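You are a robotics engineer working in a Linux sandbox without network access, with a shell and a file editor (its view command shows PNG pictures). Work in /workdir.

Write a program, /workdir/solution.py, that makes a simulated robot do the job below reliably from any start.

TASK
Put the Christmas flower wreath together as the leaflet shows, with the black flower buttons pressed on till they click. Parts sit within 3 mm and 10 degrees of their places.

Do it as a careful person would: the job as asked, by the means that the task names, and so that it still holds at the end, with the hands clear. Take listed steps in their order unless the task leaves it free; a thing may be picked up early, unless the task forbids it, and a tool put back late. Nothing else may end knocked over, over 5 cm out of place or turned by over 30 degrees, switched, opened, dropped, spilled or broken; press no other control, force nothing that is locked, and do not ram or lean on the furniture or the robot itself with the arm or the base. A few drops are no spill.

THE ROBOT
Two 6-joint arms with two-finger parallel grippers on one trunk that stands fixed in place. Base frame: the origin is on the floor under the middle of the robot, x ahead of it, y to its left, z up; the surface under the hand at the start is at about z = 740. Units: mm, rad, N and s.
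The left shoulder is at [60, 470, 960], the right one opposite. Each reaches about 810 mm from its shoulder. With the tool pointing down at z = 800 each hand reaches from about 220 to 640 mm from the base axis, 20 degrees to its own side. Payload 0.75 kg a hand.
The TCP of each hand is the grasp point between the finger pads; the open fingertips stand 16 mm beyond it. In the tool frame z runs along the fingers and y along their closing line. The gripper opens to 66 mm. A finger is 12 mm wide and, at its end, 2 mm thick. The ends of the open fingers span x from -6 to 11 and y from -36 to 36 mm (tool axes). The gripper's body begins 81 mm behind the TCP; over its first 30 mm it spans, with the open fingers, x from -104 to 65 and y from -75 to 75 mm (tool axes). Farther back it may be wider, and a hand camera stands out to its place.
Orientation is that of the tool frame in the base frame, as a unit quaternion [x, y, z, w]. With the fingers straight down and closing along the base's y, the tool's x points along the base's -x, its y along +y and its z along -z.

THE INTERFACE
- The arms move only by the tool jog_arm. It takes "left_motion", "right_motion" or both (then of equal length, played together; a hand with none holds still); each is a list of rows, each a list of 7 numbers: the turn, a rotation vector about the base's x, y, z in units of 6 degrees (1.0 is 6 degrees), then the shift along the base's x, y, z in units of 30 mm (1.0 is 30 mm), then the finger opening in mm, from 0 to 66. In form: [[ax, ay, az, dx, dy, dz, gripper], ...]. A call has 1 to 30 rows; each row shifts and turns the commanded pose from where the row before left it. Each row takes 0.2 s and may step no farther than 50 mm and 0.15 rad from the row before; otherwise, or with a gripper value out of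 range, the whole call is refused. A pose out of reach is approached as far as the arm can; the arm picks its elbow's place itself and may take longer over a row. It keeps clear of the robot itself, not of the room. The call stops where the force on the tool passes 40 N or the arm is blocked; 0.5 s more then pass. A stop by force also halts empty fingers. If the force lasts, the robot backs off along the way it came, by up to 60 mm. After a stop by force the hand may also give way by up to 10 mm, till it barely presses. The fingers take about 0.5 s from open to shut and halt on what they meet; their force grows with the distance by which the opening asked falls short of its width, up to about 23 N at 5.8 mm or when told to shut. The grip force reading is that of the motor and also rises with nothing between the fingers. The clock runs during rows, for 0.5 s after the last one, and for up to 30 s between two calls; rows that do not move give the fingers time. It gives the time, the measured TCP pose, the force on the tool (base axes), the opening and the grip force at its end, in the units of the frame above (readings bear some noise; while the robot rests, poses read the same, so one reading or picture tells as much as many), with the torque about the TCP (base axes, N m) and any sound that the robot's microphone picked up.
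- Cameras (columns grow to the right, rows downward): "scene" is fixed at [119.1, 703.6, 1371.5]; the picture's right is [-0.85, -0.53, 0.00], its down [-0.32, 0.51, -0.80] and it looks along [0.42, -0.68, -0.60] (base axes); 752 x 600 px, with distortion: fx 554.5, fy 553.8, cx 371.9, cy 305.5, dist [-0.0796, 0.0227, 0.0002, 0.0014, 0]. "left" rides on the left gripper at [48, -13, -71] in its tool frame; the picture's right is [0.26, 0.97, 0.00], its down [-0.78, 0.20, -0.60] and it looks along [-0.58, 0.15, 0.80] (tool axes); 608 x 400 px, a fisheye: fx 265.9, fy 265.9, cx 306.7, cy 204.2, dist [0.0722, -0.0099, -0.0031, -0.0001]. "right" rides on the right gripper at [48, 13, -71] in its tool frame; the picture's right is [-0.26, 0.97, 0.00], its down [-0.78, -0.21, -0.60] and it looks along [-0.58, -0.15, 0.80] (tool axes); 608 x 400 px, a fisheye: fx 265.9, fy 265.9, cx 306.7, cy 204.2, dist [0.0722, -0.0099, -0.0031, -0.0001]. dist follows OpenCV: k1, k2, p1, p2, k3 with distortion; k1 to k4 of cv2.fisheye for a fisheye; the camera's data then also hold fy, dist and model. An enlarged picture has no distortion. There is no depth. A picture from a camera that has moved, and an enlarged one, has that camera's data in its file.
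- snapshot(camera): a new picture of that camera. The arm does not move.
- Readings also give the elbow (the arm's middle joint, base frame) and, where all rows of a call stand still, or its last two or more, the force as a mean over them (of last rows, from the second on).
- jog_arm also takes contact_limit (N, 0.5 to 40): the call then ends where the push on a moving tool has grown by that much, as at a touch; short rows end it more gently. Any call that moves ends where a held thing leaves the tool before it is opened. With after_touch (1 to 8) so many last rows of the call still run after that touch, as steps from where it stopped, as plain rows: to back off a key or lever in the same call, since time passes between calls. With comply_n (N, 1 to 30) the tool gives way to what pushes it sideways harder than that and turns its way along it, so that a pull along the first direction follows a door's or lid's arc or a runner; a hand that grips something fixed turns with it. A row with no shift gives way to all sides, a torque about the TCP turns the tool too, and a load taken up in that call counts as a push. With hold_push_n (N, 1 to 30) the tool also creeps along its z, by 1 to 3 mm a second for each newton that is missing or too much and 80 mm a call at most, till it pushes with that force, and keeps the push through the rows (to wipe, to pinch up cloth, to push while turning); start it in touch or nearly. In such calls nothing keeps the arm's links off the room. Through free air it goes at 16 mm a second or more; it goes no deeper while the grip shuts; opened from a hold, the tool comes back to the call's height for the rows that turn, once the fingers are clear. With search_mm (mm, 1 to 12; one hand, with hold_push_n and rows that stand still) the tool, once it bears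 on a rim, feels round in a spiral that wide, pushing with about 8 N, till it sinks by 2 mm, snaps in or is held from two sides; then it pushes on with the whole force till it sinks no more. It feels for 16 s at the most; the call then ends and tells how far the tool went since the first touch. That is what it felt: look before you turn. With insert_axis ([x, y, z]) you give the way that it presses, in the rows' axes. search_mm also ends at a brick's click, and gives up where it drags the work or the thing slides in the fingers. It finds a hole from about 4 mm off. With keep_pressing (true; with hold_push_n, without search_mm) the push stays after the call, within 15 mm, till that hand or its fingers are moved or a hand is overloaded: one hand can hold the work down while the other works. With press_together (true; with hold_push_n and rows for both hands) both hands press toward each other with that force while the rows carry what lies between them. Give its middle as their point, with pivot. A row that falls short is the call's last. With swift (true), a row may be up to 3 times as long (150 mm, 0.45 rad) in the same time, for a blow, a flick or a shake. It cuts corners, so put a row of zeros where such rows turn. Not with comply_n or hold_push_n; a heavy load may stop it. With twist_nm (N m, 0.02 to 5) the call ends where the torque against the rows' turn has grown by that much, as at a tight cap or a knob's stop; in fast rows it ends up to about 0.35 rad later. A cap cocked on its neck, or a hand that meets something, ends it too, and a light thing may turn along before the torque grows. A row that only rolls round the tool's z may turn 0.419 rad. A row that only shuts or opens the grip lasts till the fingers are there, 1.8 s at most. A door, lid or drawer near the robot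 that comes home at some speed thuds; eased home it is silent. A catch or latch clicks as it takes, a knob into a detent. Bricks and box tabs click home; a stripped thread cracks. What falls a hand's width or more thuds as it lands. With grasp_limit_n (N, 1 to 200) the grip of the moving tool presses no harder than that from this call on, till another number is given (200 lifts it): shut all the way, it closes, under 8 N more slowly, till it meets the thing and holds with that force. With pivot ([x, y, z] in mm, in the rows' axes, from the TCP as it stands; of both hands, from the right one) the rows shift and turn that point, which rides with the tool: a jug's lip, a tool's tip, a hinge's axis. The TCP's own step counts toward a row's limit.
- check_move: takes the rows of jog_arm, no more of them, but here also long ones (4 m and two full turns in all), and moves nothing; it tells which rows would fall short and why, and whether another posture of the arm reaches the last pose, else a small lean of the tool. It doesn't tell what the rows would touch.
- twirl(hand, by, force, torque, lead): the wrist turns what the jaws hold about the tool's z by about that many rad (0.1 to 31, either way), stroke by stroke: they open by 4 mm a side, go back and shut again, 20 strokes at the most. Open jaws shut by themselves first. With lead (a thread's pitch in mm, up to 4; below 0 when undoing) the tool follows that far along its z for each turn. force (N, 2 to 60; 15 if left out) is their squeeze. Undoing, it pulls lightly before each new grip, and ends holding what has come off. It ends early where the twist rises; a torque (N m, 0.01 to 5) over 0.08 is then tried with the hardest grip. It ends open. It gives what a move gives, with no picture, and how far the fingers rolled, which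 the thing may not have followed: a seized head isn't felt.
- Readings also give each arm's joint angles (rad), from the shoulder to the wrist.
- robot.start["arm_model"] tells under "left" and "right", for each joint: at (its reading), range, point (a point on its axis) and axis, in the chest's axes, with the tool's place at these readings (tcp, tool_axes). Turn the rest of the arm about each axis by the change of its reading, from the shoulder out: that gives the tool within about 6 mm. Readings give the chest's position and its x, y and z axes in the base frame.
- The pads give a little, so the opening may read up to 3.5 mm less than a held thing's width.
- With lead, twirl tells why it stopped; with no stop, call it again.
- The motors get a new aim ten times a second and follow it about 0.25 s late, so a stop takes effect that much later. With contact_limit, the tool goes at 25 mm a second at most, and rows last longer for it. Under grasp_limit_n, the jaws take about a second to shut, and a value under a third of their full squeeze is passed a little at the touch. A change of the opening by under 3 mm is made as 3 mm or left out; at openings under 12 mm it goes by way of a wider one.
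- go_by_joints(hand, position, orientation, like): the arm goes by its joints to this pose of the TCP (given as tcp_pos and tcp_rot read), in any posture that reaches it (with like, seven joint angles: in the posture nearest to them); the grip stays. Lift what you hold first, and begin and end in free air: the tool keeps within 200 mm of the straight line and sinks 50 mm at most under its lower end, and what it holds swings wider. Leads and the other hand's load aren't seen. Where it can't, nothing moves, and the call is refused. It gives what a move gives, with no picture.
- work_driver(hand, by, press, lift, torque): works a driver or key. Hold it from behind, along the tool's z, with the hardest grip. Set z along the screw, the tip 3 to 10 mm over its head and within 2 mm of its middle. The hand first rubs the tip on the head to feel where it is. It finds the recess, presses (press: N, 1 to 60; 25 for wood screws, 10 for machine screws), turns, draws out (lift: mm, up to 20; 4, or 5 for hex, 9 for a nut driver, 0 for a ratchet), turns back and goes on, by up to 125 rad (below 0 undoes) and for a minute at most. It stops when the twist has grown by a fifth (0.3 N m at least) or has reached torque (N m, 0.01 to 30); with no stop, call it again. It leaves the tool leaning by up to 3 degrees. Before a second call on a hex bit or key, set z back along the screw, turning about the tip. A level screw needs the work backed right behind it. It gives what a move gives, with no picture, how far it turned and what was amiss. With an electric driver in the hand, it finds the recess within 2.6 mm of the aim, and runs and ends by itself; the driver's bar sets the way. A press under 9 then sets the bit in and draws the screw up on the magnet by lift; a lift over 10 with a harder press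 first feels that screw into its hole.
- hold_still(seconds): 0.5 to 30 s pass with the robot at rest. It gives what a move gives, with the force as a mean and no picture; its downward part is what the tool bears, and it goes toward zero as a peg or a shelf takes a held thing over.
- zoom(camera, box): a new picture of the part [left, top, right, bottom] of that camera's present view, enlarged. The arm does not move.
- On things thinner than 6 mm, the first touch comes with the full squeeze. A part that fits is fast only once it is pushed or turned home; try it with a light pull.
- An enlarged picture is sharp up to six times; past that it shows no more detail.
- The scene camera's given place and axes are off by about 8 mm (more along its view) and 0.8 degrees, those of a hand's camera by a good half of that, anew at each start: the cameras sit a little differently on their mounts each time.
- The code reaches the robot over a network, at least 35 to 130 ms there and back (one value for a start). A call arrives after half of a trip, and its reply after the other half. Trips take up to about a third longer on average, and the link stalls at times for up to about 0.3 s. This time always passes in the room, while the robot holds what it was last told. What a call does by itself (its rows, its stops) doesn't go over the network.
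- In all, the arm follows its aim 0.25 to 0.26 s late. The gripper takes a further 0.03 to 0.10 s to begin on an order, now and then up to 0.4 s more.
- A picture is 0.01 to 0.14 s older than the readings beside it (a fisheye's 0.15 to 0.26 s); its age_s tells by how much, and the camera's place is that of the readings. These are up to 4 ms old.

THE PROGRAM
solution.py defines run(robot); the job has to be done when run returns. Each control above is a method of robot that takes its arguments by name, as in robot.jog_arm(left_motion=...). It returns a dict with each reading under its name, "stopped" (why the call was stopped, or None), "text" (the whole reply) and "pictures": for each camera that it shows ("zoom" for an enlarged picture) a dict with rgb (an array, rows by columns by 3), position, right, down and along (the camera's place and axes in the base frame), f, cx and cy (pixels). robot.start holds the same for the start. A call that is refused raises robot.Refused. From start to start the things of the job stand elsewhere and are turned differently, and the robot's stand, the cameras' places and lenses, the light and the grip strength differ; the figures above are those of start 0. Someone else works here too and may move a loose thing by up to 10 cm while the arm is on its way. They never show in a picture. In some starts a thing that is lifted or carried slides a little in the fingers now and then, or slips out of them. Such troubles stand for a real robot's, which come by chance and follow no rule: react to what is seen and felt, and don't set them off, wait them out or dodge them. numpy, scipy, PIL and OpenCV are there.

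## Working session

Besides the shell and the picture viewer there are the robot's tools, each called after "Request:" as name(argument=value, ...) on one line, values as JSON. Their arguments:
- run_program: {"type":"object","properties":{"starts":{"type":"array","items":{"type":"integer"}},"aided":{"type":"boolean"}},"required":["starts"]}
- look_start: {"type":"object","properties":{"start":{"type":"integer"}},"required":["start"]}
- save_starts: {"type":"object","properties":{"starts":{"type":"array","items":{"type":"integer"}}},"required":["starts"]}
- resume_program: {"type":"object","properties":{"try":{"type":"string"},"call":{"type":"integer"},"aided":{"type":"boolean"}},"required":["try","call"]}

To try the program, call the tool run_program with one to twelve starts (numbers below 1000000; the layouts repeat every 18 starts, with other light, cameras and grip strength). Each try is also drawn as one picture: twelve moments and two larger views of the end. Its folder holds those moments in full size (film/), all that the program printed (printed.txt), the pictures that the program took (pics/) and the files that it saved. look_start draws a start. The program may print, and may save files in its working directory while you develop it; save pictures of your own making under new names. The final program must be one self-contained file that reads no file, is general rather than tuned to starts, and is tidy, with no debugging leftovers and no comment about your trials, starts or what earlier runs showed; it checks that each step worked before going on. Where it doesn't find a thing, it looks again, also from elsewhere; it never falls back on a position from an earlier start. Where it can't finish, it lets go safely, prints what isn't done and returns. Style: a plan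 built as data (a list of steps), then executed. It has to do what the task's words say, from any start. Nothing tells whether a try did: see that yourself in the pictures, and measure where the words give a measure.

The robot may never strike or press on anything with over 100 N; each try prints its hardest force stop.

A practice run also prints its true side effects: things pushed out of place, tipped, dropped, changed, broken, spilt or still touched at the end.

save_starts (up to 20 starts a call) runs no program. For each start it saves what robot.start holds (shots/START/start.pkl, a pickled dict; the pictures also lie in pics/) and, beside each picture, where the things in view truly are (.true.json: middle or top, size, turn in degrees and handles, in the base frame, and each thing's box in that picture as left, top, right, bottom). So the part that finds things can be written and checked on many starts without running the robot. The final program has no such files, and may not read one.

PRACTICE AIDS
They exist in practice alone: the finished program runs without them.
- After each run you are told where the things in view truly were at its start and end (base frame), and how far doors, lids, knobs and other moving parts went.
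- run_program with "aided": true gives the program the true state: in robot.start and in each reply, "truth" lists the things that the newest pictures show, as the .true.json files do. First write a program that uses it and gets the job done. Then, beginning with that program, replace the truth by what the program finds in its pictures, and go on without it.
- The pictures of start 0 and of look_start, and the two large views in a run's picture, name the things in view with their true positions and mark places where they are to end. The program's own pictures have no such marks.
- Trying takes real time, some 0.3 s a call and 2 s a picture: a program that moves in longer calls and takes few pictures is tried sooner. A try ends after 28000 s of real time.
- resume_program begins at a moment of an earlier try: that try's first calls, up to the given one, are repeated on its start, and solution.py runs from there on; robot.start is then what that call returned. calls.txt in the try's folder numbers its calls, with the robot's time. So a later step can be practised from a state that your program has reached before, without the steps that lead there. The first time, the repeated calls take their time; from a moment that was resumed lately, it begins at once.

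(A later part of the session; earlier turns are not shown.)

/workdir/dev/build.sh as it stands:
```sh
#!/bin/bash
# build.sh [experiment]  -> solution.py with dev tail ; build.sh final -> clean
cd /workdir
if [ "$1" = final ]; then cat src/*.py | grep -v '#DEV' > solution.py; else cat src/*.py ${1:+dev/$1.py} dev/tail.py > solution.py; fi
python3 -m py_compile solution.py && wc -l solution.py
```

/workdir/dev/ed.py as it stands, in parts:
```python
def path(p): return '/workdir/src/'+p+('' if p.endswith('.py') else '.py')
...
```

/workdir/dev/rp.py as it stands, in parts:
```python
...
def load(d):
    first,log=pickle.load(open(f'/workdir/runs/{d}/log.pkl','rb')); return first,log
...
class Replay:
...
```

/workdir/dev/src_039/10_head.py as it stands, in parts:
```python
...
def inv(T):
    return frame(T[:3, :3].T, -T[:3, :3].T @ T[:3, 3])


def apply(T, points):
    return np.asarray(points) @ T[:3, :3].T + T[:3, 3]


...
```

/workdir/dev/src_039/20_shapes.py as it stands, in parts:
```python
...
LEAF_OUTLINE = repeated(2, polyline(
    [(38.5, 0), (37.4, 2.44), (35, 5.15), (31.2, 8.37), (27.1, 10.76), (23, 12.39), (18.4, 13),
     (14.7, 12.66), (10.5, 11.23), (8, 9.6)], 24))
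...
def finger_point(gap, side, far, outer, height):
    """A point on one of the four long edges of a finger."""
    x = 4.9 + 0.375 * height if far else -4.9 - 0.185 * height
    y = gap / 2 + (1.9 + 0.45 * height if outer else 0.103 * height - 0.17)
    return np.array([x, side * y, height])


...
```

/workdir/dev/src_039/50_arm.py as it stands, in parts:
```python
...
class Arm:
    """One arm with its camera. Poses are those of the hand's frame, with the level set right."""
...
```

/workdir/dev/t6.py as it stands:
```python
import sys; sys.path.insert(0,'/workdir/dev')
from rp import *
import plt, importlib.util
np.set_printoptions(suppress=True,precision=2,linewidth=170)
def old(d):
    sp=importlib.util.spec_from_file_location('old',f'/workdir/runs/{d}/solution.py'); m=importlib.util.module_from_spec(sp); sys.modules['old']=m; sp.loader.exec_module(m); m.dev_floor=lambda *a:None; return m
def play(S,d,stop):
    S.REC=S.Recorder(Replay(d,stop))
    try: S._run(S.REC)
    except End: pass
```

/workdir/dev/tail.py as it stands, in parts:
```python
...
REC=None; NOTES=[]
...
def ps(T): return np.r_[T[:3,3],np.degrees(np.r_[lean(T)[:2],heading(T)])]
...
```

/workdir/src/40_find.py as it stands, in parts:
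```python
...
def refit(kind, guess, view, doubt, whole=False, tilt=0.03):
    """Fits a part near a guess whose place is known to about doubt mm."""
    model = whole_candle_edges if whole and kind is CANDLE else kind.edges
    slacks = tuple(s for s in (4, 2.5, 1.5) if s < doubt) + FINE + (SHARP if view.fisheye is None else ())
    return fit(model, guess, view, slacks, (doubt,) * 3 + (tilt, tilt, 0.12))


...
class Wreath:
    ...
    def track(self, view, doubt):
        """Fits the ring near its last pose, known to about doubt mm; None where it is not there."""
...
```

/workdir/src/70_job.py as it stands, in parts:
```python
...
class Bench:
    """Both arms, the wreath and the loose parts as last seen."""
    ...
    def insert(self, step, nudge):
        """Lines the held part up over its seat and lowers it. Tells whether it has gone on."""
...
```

View /workdir/pics/a.png

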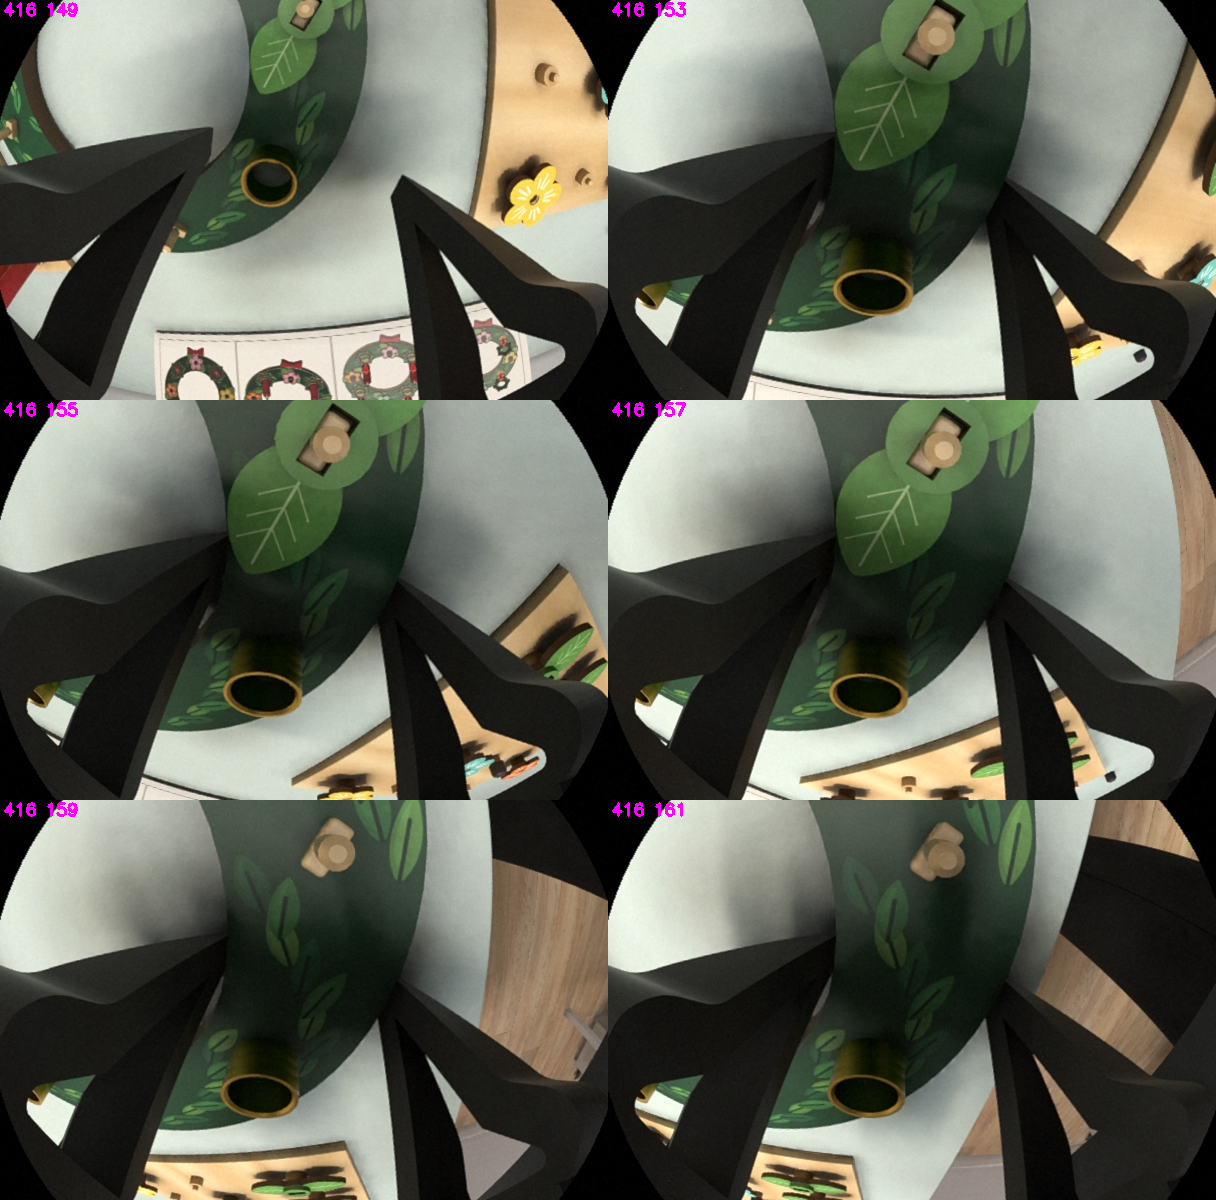

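```bash
cd /workdir; cat > dev/t22.py <<'EOF'
import sys; sys.path.insert(0,'/workdir/dev')
from t6 import *
d='047_start416'; S=old(d); keep={}
oi=S.Bench.__init__
def init(self,r): oi(self,r); keep['b']=self
S.Bench.__init__=init
ol=S.Arm.look; ims=[]
def look(self,at=None,radius=None):
    v=ol(self,at,radius); b=keep['b']
    if S.REC.n in (149,153,155,157):
        f=b.wreath.track(v,8); step=b.wreath.done[0]
        for step in b.wreath.done:
            g=S.refit(S.LEAF,f.T@step.seat,v,3)
            if g.support>20:
                H=S.inv(self.pose)@g.T
                pts=S.apply(H,np.vstack([np.c_[S.LEAF_OUTLINE[:,:2],np.full(len(S.LEAF_OUTLINE),z)] for z in (0,4.5)]))
                fin=np.array([[S.finger_point(self.gap,s,0,0,h)*(1-k)+S.finger_point(self.gap,s,1,0,h)*k for h in np.linspace(0,25,26) for k in np.linspace(0,1,12)] for s in(1,-1)]).reshape(-1,3)
                D=np.linalg.norm(pts[:,None]-fin,axis=2); i,j=np.unravel_index(D.argmin(),D.shape)
                print(S.REC.n,'leaf vs seat',S.ps(S.inv(f.T@step.seat)@g.T),'q',round(g.quality,2),'dist',D.min().round(1),pts[i],fin[j],'hand in ring',S.ps(S.inv(f.T)@self.pose))
    return v
S.Arm.look=look
play(S,d,160)
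r=Replay(d)
for i in range(149,163):
    n,k,rep=r.log[i]
    if n=='jog_arm': print(i+1,rep['left_wrist_force'],rep['left_moment'],rep['left_finger_gap'],rep['left_gripper_force'],rep.get('heard'),len(k['left_motion']))
print(r.log[157][2]['text'][-700:])
EOF
python3 dev/t22.py; ls runs/047_start416/film
```

```text
149 leaf vs seat [ 0.1  -0.24  0.51 -0.09 -0.21  0.22] q 0.87 dist 38.5 [-10.86 -25.48 -37.32] [ -4.9  -32.58   0.  ] hand in ring [-48.04 -90.78  42.23  -0.14  -0.03 155.71]
153 leaf vs seat [ 0.63 -0.36  0.16 -0.55  0.02 -0.01] q 0.87 dist 4.6 [ -9.05 -22.68  12.14] [ -7.12 -26.82  12.  ] hand in ring [-38.81 -88.79 -11.88  -0.9   -0.37 155.49]
155 leaf vs seat [ 0.47 -0.48  0.05 -0.49 -0.05 -0.09] q 0.87 dist 4.5 [ -8.35 -22.49  12.52] [ -7.12 -26.82  12.  ] hand in ring [-38.04 -89.18 -12.26  -0.98  -0.04 156.44]
157 leaf vs seat [ 0.69 -0.31  0.15 -0.49  0.02 -0.02] q 0.86 dist 4.5 [ -9.37 -22.93  12.83] [ -7.3  -26.92  13.  ] hand in ring [-37.08 -89.54 -12.39  -1.04   0.07 157.51]
150 [-10.3, 8.6, 3.9] [-0.1, -0.25, 0.02] 65.5 0.0 None 10
151 [5.5, -6.4, 6.7] [0.32, 0.32, 0.02] 51.5 29.2 None 3
152 [14.4, -14.4, -8.4] [0.24, 0.13, -0.2] 51.5 28.8 None 7
154 [12.0, -14.8, -9.1] [0.26, 0.15, -0.08] 51.5 28.9 None 7
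156 [10.7, -14.4, -7.7] [0.5, 0.37, -0.15] 51.5 28.9 None 7
158 [-6.7, 13.0, 2.6] [0.15, 0.07, -0.21] 51.5 29.5 thud, thud 7
160 [-3.1, 6.2, 3.7] [0.3, 0.42, -0.13] 51.5 29.0 None 7
162 [-2.8, 6.1, 2.2] [0.19, 0.21, 0.01] 65.5 0.1 None 3
163 [0.6, -1.6, -7.0] [-0.26, -0.05, 0.04] 65.5 0.0 None 6
_wrist_force: [-6.7, 13.0, 2.6]
left_moment: [0.15, 0.07, -0.21]
left_finger_gap: 51.5
left_gripper_force: 29.5
left_joint angles: [1.031, 0.789, 0.0, 1.405, 0.003, 1.025, 2.046]
left_elbow: [190.9, 250.9, 1128.9]
right_tcp_pos: [302.2, -470.2, 999.5]
right_tcp_rot: [-0.002, 1.0, 0.001, -0.003]
right_wrist_force: [0.2, -0.8, 0.6]
right_moment: [0.01, -0.02, 0.01]
right_finger_gap: 65.9
right_gripper_force: 0.1
right_joint angles: [-0.002, -0.361, 0.0, 2.142, 0.002, 1.367, -0.005]
right_elbow: [10.2, -470.0, 1262.0]
left joints allow a turn about the tool's z of: [5.061, -0.873]
chest position: [0.1, 0.1, 959.9]
chest axes: [[1.0, 0.0, 0.0], [0.0, 1.0, 0.0], [0.0, 0.0, 1.0]]
heard: thud, thud
00_0s.png
01_52s.png
02_143s.png
03_227s.png
04_355s.png
05_552s.png
06_851s.png
07_1054s.png
08_1308s.png
09_1617s.png
10_2208s.png
11_2533s.png
```

```bash
cd /workdir; grep -c thud runs/*/notes.txt | grep -v ':0' | head -30; grep -h "band gap" runs/0{32,36,47}*/notes.txt | wc -l
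```

```text
runs/029_start104/notes.txt:1
runs/047_start416/notes.txt:1
380
```

```bash
cd /workdir; grep -B8 -A6 thud runs/029_start104/notes.txt | cut -c1-160; cat runs/029_start104/printed.txt | head; python3 - <<'EOF'
import cv2,numpy as np
a=[cv2.imread(f'/workdir/runs/047_start416/film/{n}') for n in ('03_227s.png','04_355s.png')]
print(a[0].shape)
cv2.imwrite('/workdir/pics/a.png',np.hstack(a))
EOF
```

```text
[503 782] land [ 0.84 -1.02  1.74 -4.68 -2.23 -0.06] [-0.25  0.54  0.33  0.51  2.52  1.02]
[504 785] land [ 1.78  0.82  2.64  0.97 -0.24 -0.04] [0.46 0.87 1.39 0.9  2.43 1.  ]
[505 787] land [-0.38 -0.42  0.63 -4.01 -4.21 -2.66] [ 0.31  0.7   1.64 -0.71  0.74 -0.06]
[507 787] held [ 0.32  0.47 -9.67  0.55 -0.8  15.03] 0.82 gap 14.40
[507 787] ring [509.9  112.25 754.09   0.02  -0.01 -94.56] q 0.79 186 marks 75 105 [0.12 0.09 0.16 0.17 0.25 0.19]
[507 787] misfit [-0.43 -0.78 11.54] [-0.27 -0.04 -0.29]
[508 789] STOP jog_arm stopped in row 3 (left hand): the held thing left the tool; the commanded pose is now the measured one []
[508 789] TROUBLE the hand was stopped on its way down
[509 790] HEARD thud, thud
[513 798] cpu 31.77
Stopped, because the hand was stopped on its way down.
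Not mounted: a button
Not mounted: a button
Not mounted: a collar
Not mounted: a collar
Not mounted: a collar
Not mounted: a collar
Not mounted: a candle
Not mounted: a candle
Not mounted: a candle
(400, 640, 3)
```

View /workdir/pics/a.png

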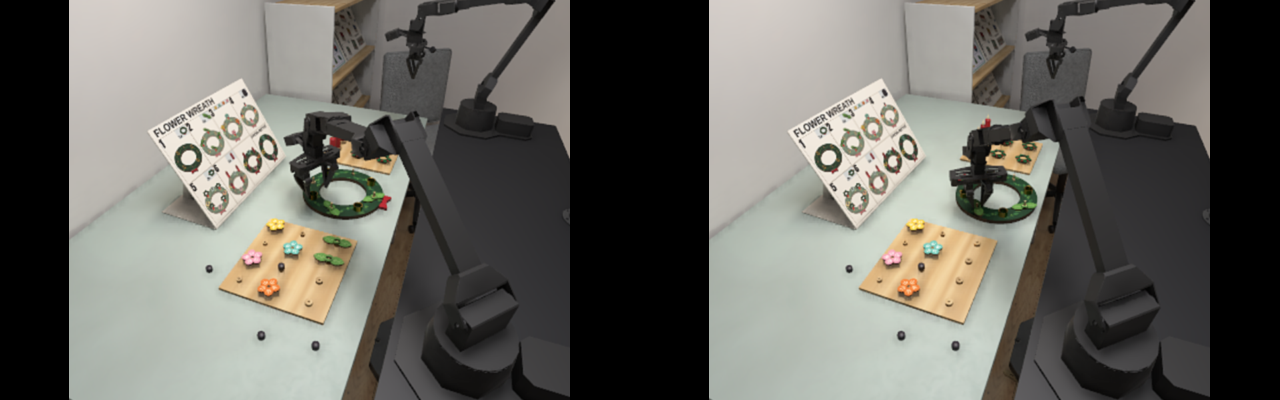

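```bash
cd /workdir; cp -r src dev/src_047; python3 - <<'EOF'
import pickle
first,log=pickle.load(open('runs/047_start416/log.pkl','rb'))
a=log[157][1]['left_motion']; b=log[159][1]['left_motion']
print(a)
open('solution.py','w').write(f'''
A={a!r}
B={b!r}
def run(robot):
    for row in A+B[:3]:
        r=robot.jog_arm(left_motion=[row])
        print(r["time_s"],r["left_tcp_pos"],r["left_wrist_force"],r.get("heard"),r["stopped"])
        robot.snapshot(camera="left")
''')
EOF
```

```text
[[0.01433853493269106, 0.022825145308788094, 0.6324698467724962, -0.20640821582432142, -0.10485738908456455, -0.02348268709937429, 0.0], [-0.007812259041501814, -0.0218692115788569, 0.7004584888320822, -0.1891906040024594, -0.13110603590699837, 0.023794928947389358, 0.0], [0.24800916027164552, 0.13502611104171003, 0.5945021187617292, -0.24443914384595852, -0.037938131345567665, -0.6205810021110248, 0.0], [0.004351372078292254, -0.038197093980877915, 0.5940663429399452, -0.18060654274592594, -0.13543214615597446, -0.0011950597928678992, 0.0], [0.05835388675362412, -0.006083483461769239, 0.5761844170865336, -0.17762147344318086, -0.11053932168445067, 0.0011005648413136744, 0.0], [0.005369705166632042, -0.04066640975881506, 0.5762967315741137, -0.15696293866793667, -0.1465424962645585, -0.0014074892548327019, 0.0], [0.0, 0.0, 0.0, 0.0, 0.0, 0.0, 0.0]]
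```

Request:
resume_program(try="047_start416", call=157)

```text
start 416: the program ran to its end; ended at 248 s after 20 calls; force stops 0; side effects: wr ring is still touched; picture: runs/048_start416/film.png
truly, at the start (base frame, mm): wreath ring middle [488.0, -1.0, 759.0], turned -93.0 degrees; wooden leaf pair middle [355.0, 399.0, 760.0], turned -180.0 degrees; pink wooden flower middle [525.0, 337.0, 760.0], turned 90.0 degrees; holly collar middle [335.0, -240.0, 761.0], turned 119.0 degrees; red battery candle middle [510.0, -210.0, 794.0], turned 89.0 degrees; wooden leaf pair middle [355.0, 335.0, 760.0], turned -180.0 degrees; orange wooden flower middle [448.0, 400.0, 760.0], turned 115.0 degrees; holly collar middle [332.0, -340.0, 761.0], turned 119.0 degrees; red battery candle middle [509.0, -266.0, 794.0], turned 89.0 degrees; wooden leaf pair middle [355.0, 271.0, 760.0], turned -180.0 degrees; teal wooden flower middle [448.0, 272.0, 760.0], turned 140.0 degrees; holly collar middle [425.0, -242.0, 761.0], turned 119.0 degrees; red battery candle middle [508.0, -322.0, 794.0], turned 89.0 degrees; wooden leaf pair middle [355.0, 207.0, 760.0], turned -180.0 degrees; yellow wooden flower middle [523.0, 207.0, 760.0], turned 165.0 degrees; holly collar middle [422.0, -342.0, 761.0], turned 119.0 degrees
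truly, at the end (base frame, mm): wreath ring middle [378.0, -25.0, 759.0], turned 2.0 degrees; wooden leaf pair middle [280.0, -18.0, 759.0], turned -128.0 degrees; pink wooden flower middle [525.0, 337.0, 760.0], turned 90.0 degrees; holly collar middle [335.0, -240.0, 761.0], turned 119.0 degrees; red battery candle middle [510.0, -210.0, 794.0], turned 89.0 degrees; wooden leaf pair middle [382.0, -111.0, 759.0], turned 141.0 degrees; orange wooden flower middle [448.0, 400.0, 760.0], turned 115.0 degrees; holly collar middle [332.0, -340.0, 761.0], turned 119.0 degrees; red battery candle middle [509.0, -266.0, 794.0], turned 89.0 degrees; wooden leaf pair middle [355.0, 271.0, 760.0], turned -180.0 degrees; teal wooden flower middle [448.0, 272.0, 760.0], turned 140.0 degrees; holly collar middle [425.0, -242.0, 761.0], turned 119.0 degrees; red battery candle middle [508.0, -322.0, 794.0], turned 89.0 degrees; wooden leaf pair middle [355.0, 207.0, 760.0], turned -180.0 degrees; yellow wooden flower middle [524.0, 207.0, 760.0], turned 165.0 degrees; holly collar middle [422.0, -342.0, 761.0], turned 119.0 degrees
240.0 [332.8, 74.1, 755.2] [9.1, -13.9, -7.6] None None
240.8 [327.0, 70.8, 755.2] [9.4, -15.1, -9.2] None None
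241.7 [323.3, 67.0, 755.0] [-7.8, 13.2, 4.0] None None
242.6 [319.8, 63.7, 754.7] [-4.3, 9.6, 3.4] None None
243.4 [312.7, 57.9, 755.0] [-8.7, 13.8, 2.0] None None
244.3 [308.6, 53.7, 755.7] [-9.6, 13.9, 1.5] None None
245.2 [308.4, 53.3, 755.6] [-8.5, 14.2, 2.3] None None
246.1 [304.0, 49.5, 755.2] [-8.7, 13.6, 1.6] None None
246.9 [300.3, 43.4, 755.9] [-8.8, 14.6, 1.9] None None
247.8 [296.9, 37.2, 755.7] [-9.1, 13.8, 2.6] None None
```

```bash
cd /workdir; python3 - <<'EOF'
import pickle
first,log=pickle.load(open('runs/047_start416/log.pkl','rb'))
a=log[157][1]['left_motion']; b=log[159][1]['left_motion']
open('solution.py','w').write(f'''
A={a!r}
B={b!r}
def run(robot):
    for rows in (A,B):
        r=robot.jog_arm(left_motion=rows)
        print(r["time_s"],r["left_tcp_pos"],r["left_wrist_force"],r.get("heard"),r["stopped"])
        robot.snapshot(camera="left")
''')
EOF
```

```text
(no output)
```

Request:
resume_program(try="047_start416", call=157)

```text
start 416: the program ran to its end; ended at 243 s after 4 calls; force stops 0; side effects: wr ring is still touched; picture: runs/049_start416/film.png
truly, at the start (base frame, mm): wreath ring middle [488.0, -1.0, 759.0], turned -93.0 degrees; wooden leaf pair middle [355.0, 399.0, 760.0], turned -180.0 degrees; pink wooden flower middle [525.0, 337.0, 760.0], turned 90.0 degrees; holly collar middle [335.0, -240.0, 761.0], turned 119.0 degrees; red battery candle middle [510.0, -210.0, 794.0], turned 89.0 degrees; wooden leaf pair middle [355.0, 335.0, 760.0], turned -180.0 degrees; orange wooden flower middle [448.0, 400.0, 760.0], turned 115.0 degrees; holly collar middle [332.0, -340.0, 761.0], turned 119.0 degrees; red battery candle middle [509.0, -266.0, 794.0], turned 89.0 degrees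; wooden leaf pair middle [355.0, 271.0, 760.0], turned -180.0 degrees; teal wooden flower middle [448.0, 272.0, 760.0], turned 140.0 degrees; holly collar middle [425.0, -242.0, 761.0], turned 119.0 degrees; red battery candle middle [508.0, -322.0, 794.0], turned 89.0 degrees; wooden leaf pair middle [355.0, 207.0, 760.0], turned -180.0 degrees; yellow wooden flower middle [523.0, 207.0, 760.0], turned 165.0 degrees; holly collar middle [422.0, -342.0, 761.0], turned 119.0 degrees
truly, at the end (base frame, mm): wreath ring middle [375.0, -20.0, 759.0], turned 12.0 degrees; wooden leaf pair middle [277.0, -30.0, 758.0], turned -118.0 degrees; pink wooden flower middle [525.0, 337.0, 760.0], turned 90.0 degrees; holly collar middle [335.0, -240.0, 761.0], turned 119.0 degrees; red battery candle middle [510.0, -210.0, 794.0], turned 89.0 degrees; wooden leaf pair middle [393.0, -103.0, 758.0], turned 152.0 degrees; orange wooden flower middle [448.0, 400.0, 760.0], turned 115.0 degrees; holly collar middle [332.0, -340.0, 761.0], turned 119.0 degrees; red battery candle middle [509.0, -266.0, 794.0], turned 89.0 degrees; wooden leaf pair middle [355.0, 271.0, 760.0], turned -180.0 degrees; teal wooden flower middle [448.0, 272.0, 760.0], turned 140.0 degrees; holly collar middle [425.0, -242.0, 761.0], turned 119.0 degrees; red battery candle middle [508.0, -322.0, 794.0], turned 89.0 degrees; wooden leaf pair middle [355.0, 207.0, 760.0], turned -180.0 degrees; yellow wooden flower middle [524.0, 207.0, 760.0], turned 165.0 degrees; holly collar middle [422.0, -342.0, 761.0], turned 119.0 degrees
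241.1 [307.8, 54.9, 754.7] [-4.0, 8.1, 4.5] None None
243.1 [287.1, 24.8, 754.4] [-6.4, 11.7, 2.1] None None
```

```bash
cd /workdir; dev/build.sh; show(){ echo "== $1"; awk -F'[][ ]' -v a=$2 -v b=$3 '$2>=a && $2<=b' runs/047_start$1/notes.txt | grep -v '\] ring' | cut -c1-150; }; show 414 900 912; show 420 350 360; show 426 622 634; show 426 706 716; show 427 300 310
```

```text
2140 solution.py
== 414
[900 1452] sink 20.59 3.59
[901 1452] slid? 0.56 0.61
[901 1452] held [-16.72   0.38 -45.41   0.11  17.45 -46.07] 0.56 gap 19.60
[901 1452] misfit [-0.47  0.7   1.63] [ 0.32 -0.03  0.69]
[904 1456] CHECK candle [-0.   -0.16 -0.27 -0.02  0.36 -0.09] 0.56 73
[904 1456] STEP candle None [-68.94  68.94   0.     0.     0.   135.  ] 610.91
[904 1456] pose cost 2.94 None
[907 1462] found candle None [ 558.7  -359.81  748.3     0.61    0.17   -0.36] 0.75
[907 1462] see [ 558.8  -359.7   748.46    0.77    0.     -0.45] 0.75 [1.12 0.85 0.88 0.01 0.02 0.12]
[907 1462] pose cost 2.90 None
[908 1465] land [ 2.04 -0.11  6.98 -4.61 -8.33  4.76] [-1.58  0.4  -3.81  3.74  6.52  1.65]
[909 1468] land [ 0.64  0.45  2.88 -0.54 -3.34  1.51] [-0.77  0.35 -1.41  1.89  3.19  3.55]
[910 1470] land [ 0.84 -0.87  1.48 -3.91 -7.73  0.41] [-0.51  0.53 -0.26  1.68  1.85  4.15]
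[911 1473] land [ 1.29 -1.01  1.78  1.15 -1.15  2.06] [-0.18  0.18  0.34  0.12 -1.24  4.31]
[911 1473] bears 1.78
[912 1476] land [ 0.67 -1.75  5.7  -2.48 -3.6   1.14] [ 0.34 -0.22 -3.81  0.58 -1.7   5.14]
[912 1476] TROUBLE the hand was stopped on its way down
== 420
[350 508] push 5.00 10.90 [431.87 199.32 775.1   -0.01   1.02 -39.74]
[351 508] HEARD snap
[351 508] push 7.50 15.10 [431.44 199.61 774.2   -0.08   1.17 -39.89]
[354 513] STEP button None [97.5  0.  16.   0.   0.   0. ] 527.92
[354 513] pose cost 0.04 None
[357 516] found button None [412.83 273.29 737.76   0.     0.    -0.08] 0.89
[358 516] ways [ 0.75  0.76  0.75  0.75  0.75  0.75  0.75  0.75  0.45  0.45  0.46  0.45  1.    1.    1.    1.    1.    1.    1.    1.   -1.   -1.   -1
[358 516] see [412.53 273.49 740.31  -0.2   -0.89  -3.12] 0.76 [0.07 0.08 0.28 0.01 0.01 0.09]
[358 516] pose cost 9.99 None
[359 521] land [ 0.7  -0.33  4.09  1.66  1.16 -0.15] [ 0.81  0.55  1.92  2.1  -5.76  0.01]
[360 524] land [ 0.05  0.58  3.97 -2.22 -1.18  6.1 ] [ 1.09  0.42  3.55  2.77 -5.3  -0.05]
[360 524] bears 3.97
[360 524] TROUBLE the hand was stopped on its way down
== 426
[622 893] push 12.50 13.10 [435.61  95.92 771.02  -0.04   0.92 -39.98]
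[623 894] push 15.00 14.30 [435.9   95.69 771.02  -0.15   0.96 -39.98]
[624 895] push 17.50 20.80 [436.03  95.58 770.91  -0.19   0.85 -39.98]
[625 896] push 20.00 21.40 [436.13  95.48 770.81  -0.19   0.85 -39.98]
[626 897] push 22.50 24.10 [436.33  95.38 770.91  -0.19   0.85 -39.98]
[627 898] push 25.00 27.00 [436.46  95.27 770.8   -0.23   0.74 -39.98]
[628 899] push 27.50 28.20 [436.66  95.27 770.7   -0.23   0.74 -39.98]
[629 900] push 30.00 33.10 [436.89  95.06 770.59  -0.27   0.64 -39.98]
[630 901] push 32.50 34.30 [437.11  94.62 770.58  -0.42   0.57 -39.97]
[631 902] STOP jog_arm stopped in row 2 (left hand): the force on the tool passed its limit at 42 N (the readings are from after the stop); the comman
[631 902] push 35.00 2.70 [436.67  94.5  771.09  -0.49   0.71 -39.97]
== 426
[710 1023] spot (420+520j) 103.58
[710 1023] set down 30.00 [419.73 521.2  750.02 -30.     0.    90.  ] [419.95 527.5  750.98  90.     0.54  13.38]
[713 1030] land [-0.59 -0.19  4.87 -1.97 -0.17 -4.4 ] [ 0.39  0.72 -4.63  5.68 -0.9  -0.48]
[714 1033] land [-0.43  0.2   2.55 -1.01 -3.12  2.09] [ 0.15  0.64 -2.68  4.89 -0.97 -2.24]
[715 1035] land [ 2.04  0.31  2.9   3.24 -4.85  3.78] [-0.02  0.72 -1.66  4.49 -2.21 -1.4 ]
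[715 1035] bears 2.90
[716 1038] land [ 0.05  0.54  5.95 -1.17 -6.22  1.43] [ 0.8   0.84 -4.63  5.79 -4.16  0.11]
[716 1038] TROUBLE the hand was stopped on its way down
== 427
[301 438] slid [ 352.35  -13.61  754.93   -0.09    0.09 -143.08] [ 355.29  -11.97 -142.11] 51.50
[303 440] slid [ 351.41  -16.8   754.69   -0.24    0.18 -121.88] [ 351.97  -15.06 -121.11] 51.50
[305 442] slid [ 353.28  -17.43  754.68    0.06   -0.18 -100.74] [ 348.66  -18.14 -100.11] 51.30
[307 444] STOP jog_arm None ['left hand out of reach, approached as far as the arm can']
[307 444] slid [347.6  -18.1  754.25   0.33  -0.05 -84.92] [345.34 -21.22 -79.11] 51.30
[309 445] STOP jog_arm None ['left hand out of reach, approached as far as the arm can']
[309 445] slid [347.74 -17.98 753.94   0.     0.   -84.76] [345.34 -21.22 -79.11] 51.30
```

```bash
cd /workdir; show(){ echo "== $1"; awk -F'[][ ]' -v a=$2 -v b=$3 '$2>=a && $2<=b' runs/047_start$1/notes.txt | grep -v '\] ring' | cut -c1-130; }; show 426 608 621; show 426 632 655; python3 - <<'EOF'
import glob,re,numpy as np,pickle
F=[]
for f in sorted(glob.glob('runs/04[7]*/notes.txt')+glob.glob('runs/036*/notes.txt')):
    L=open(f).read().split('\n'); o=[]
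    for i,l in enumerate(L):
        if 'HEARD snap' in l:
            p=[x for x in L[max(0,i-2):i+2] if '] push' in x]
            o.append('/'.join(x.split()[4].split('.')[0] for x in p[-2:]) or '-')
    print(f[5:17],o)
EOF
```

```text
== 426
[610 882] held [ 0.59  0.51 -4.37  0.52 -1.13  0.34] 0.69 gap 15.10
[611 884] land [-0.26  0.47  0.62  0.23  1.21  0.64] [-0.21 -0.18 -0.47  3.11  1.38 -1.95]
[613 884] slid? 0.57 0.58
[613 884] held [ 0.58  0.47 -4.4   0.51 -1.07 -0.22] 0.57 gap 15.10
[613 884] misfit [ 0.12  0.36 13.39] [ 0.1   0.05 -0.45]
[614 886] sink 9.00 0.19
[615 888] sink 11.39 -0.02
[617 888] slid? 0.60 0.65
[617 888] held [ 0.11  0.31 -3.8   0.19 -0.59 -0.88] 0.60 gap 15.00
[617 888] misfit [-0.48  0.56  2.32] [ 0.06  0.7  -1.06]
[618 889] push 2.50 8.00 [434.46  96.88 775.55   0.14   1.1  -39.99]
[619 890] push 5.00 10.10 [434.76  96.68 775.45   0.14   1.1  -39.99]
[620 891] push 7.50 11.60 [434.98  96.24 775.14  -0.01   1.03 -39.98]
[621 892] push 10.00 10.80 [435.41  95.82 772.92  -0.05   0.92 -39.98]
== 426
[636 908] land [-2.59  0.4  -5.2   1.29  9.81  0.36] [-0.31  0.01 -0.22  3.21  1.86 -1.69]
[637 911] land [-0.3   0.13 -1.93 -2.61  3.76 -1.6 ] [-1.35  0.16 -2.3   3.72  5.78 -1.55]
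[638 914] land [-0.45  1.21 -1.25 -0.98  0.07  0.18] [-1.47  0.21 -3.08  2.68  7.29 -2.19]
[639 916] land [-0.18 -1.1  -1.65  5.32  0.66  0.16] [-1.65  0.7  -3.58  2.29  7.31 -2.11]
[640 919] land [0.67 0.1  0.15 0.85 0.87 0.19] [-1.72  0.26 -4.24  4.41  7.58 -2.05]
[641 920] push 2.50 4.60 [435.98  95.98 788.71   0.08   0.   -40.22]
[642 921] push 5.00 6.50 [435.88  96.28 786.11   0.08   0.01 -40.22]
[643 922] push 7.50 8.70 [436.34  95.86 786.09   0.    -0.21 -40.22]
[644 923] push 10.00 11.30 [436.33  95.83 785.79  -0.11  -0.17 -40.22]
[645 924] HEARD snap
[645 924] push 12.50 12.90 [437.18  95.37 784.87  -0.29  -0.35 -40.21]
036_start199 ['9/12', '13/16', '13/14', '10/13']
036_start200 ['13/13', '12/12', '9/10', '11/11']
036_start201 ['7/10', '11/14', '11/12', '13/15']
036_start202 ['13/16', '9/10', '9/13', '9/11']
036_start204 ['8/14', '6/9', '10/13', '9/13']
036_start205 ['7/9', '4', '7/12', '13/15']
036_start206 ['13/13', '9/11', '12/13', '9/12']
036_start208 ['12/12', '9/14', '9/10', '10/9']
036_start211 ['8/11', '14/17', '9/12', '12/13']
036_start212 ['7/11', '7/9', '13/14', '12/13']
036_start213 ['14/16', '8/14', '8/10', '13/13']
036_start215 ['8/17', '17/19', '8/10', '12/11']
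047_start414 ['10/10', '7/11', '13/15', '7']
047_start415 ['10/13', '16/17', '4/8', '8/12']
047_start416 []
047_start419 ['9/11', '12/15', '13/15', '17/16']
047_start420 ['7/11', '10/15', '7/10', '6/7']
047_start421 ['6/10', '12/14', '8/11', '11/15']
047_start423 ['15/16', '14/16', '13/13', '15/17']
047_start425 ['13/15', '13/14', '14/15', '12/14']
047_start426 ['3/5', '10/11', '11/12', '8/11']
047_start427 ['8/7', '10/13', '8/11', '6/9']
047_start428 ['8/13', '12/16', '8/12', '7/8']
047_start430 ['9/12', '14/13', '11/14', '12/12']
```

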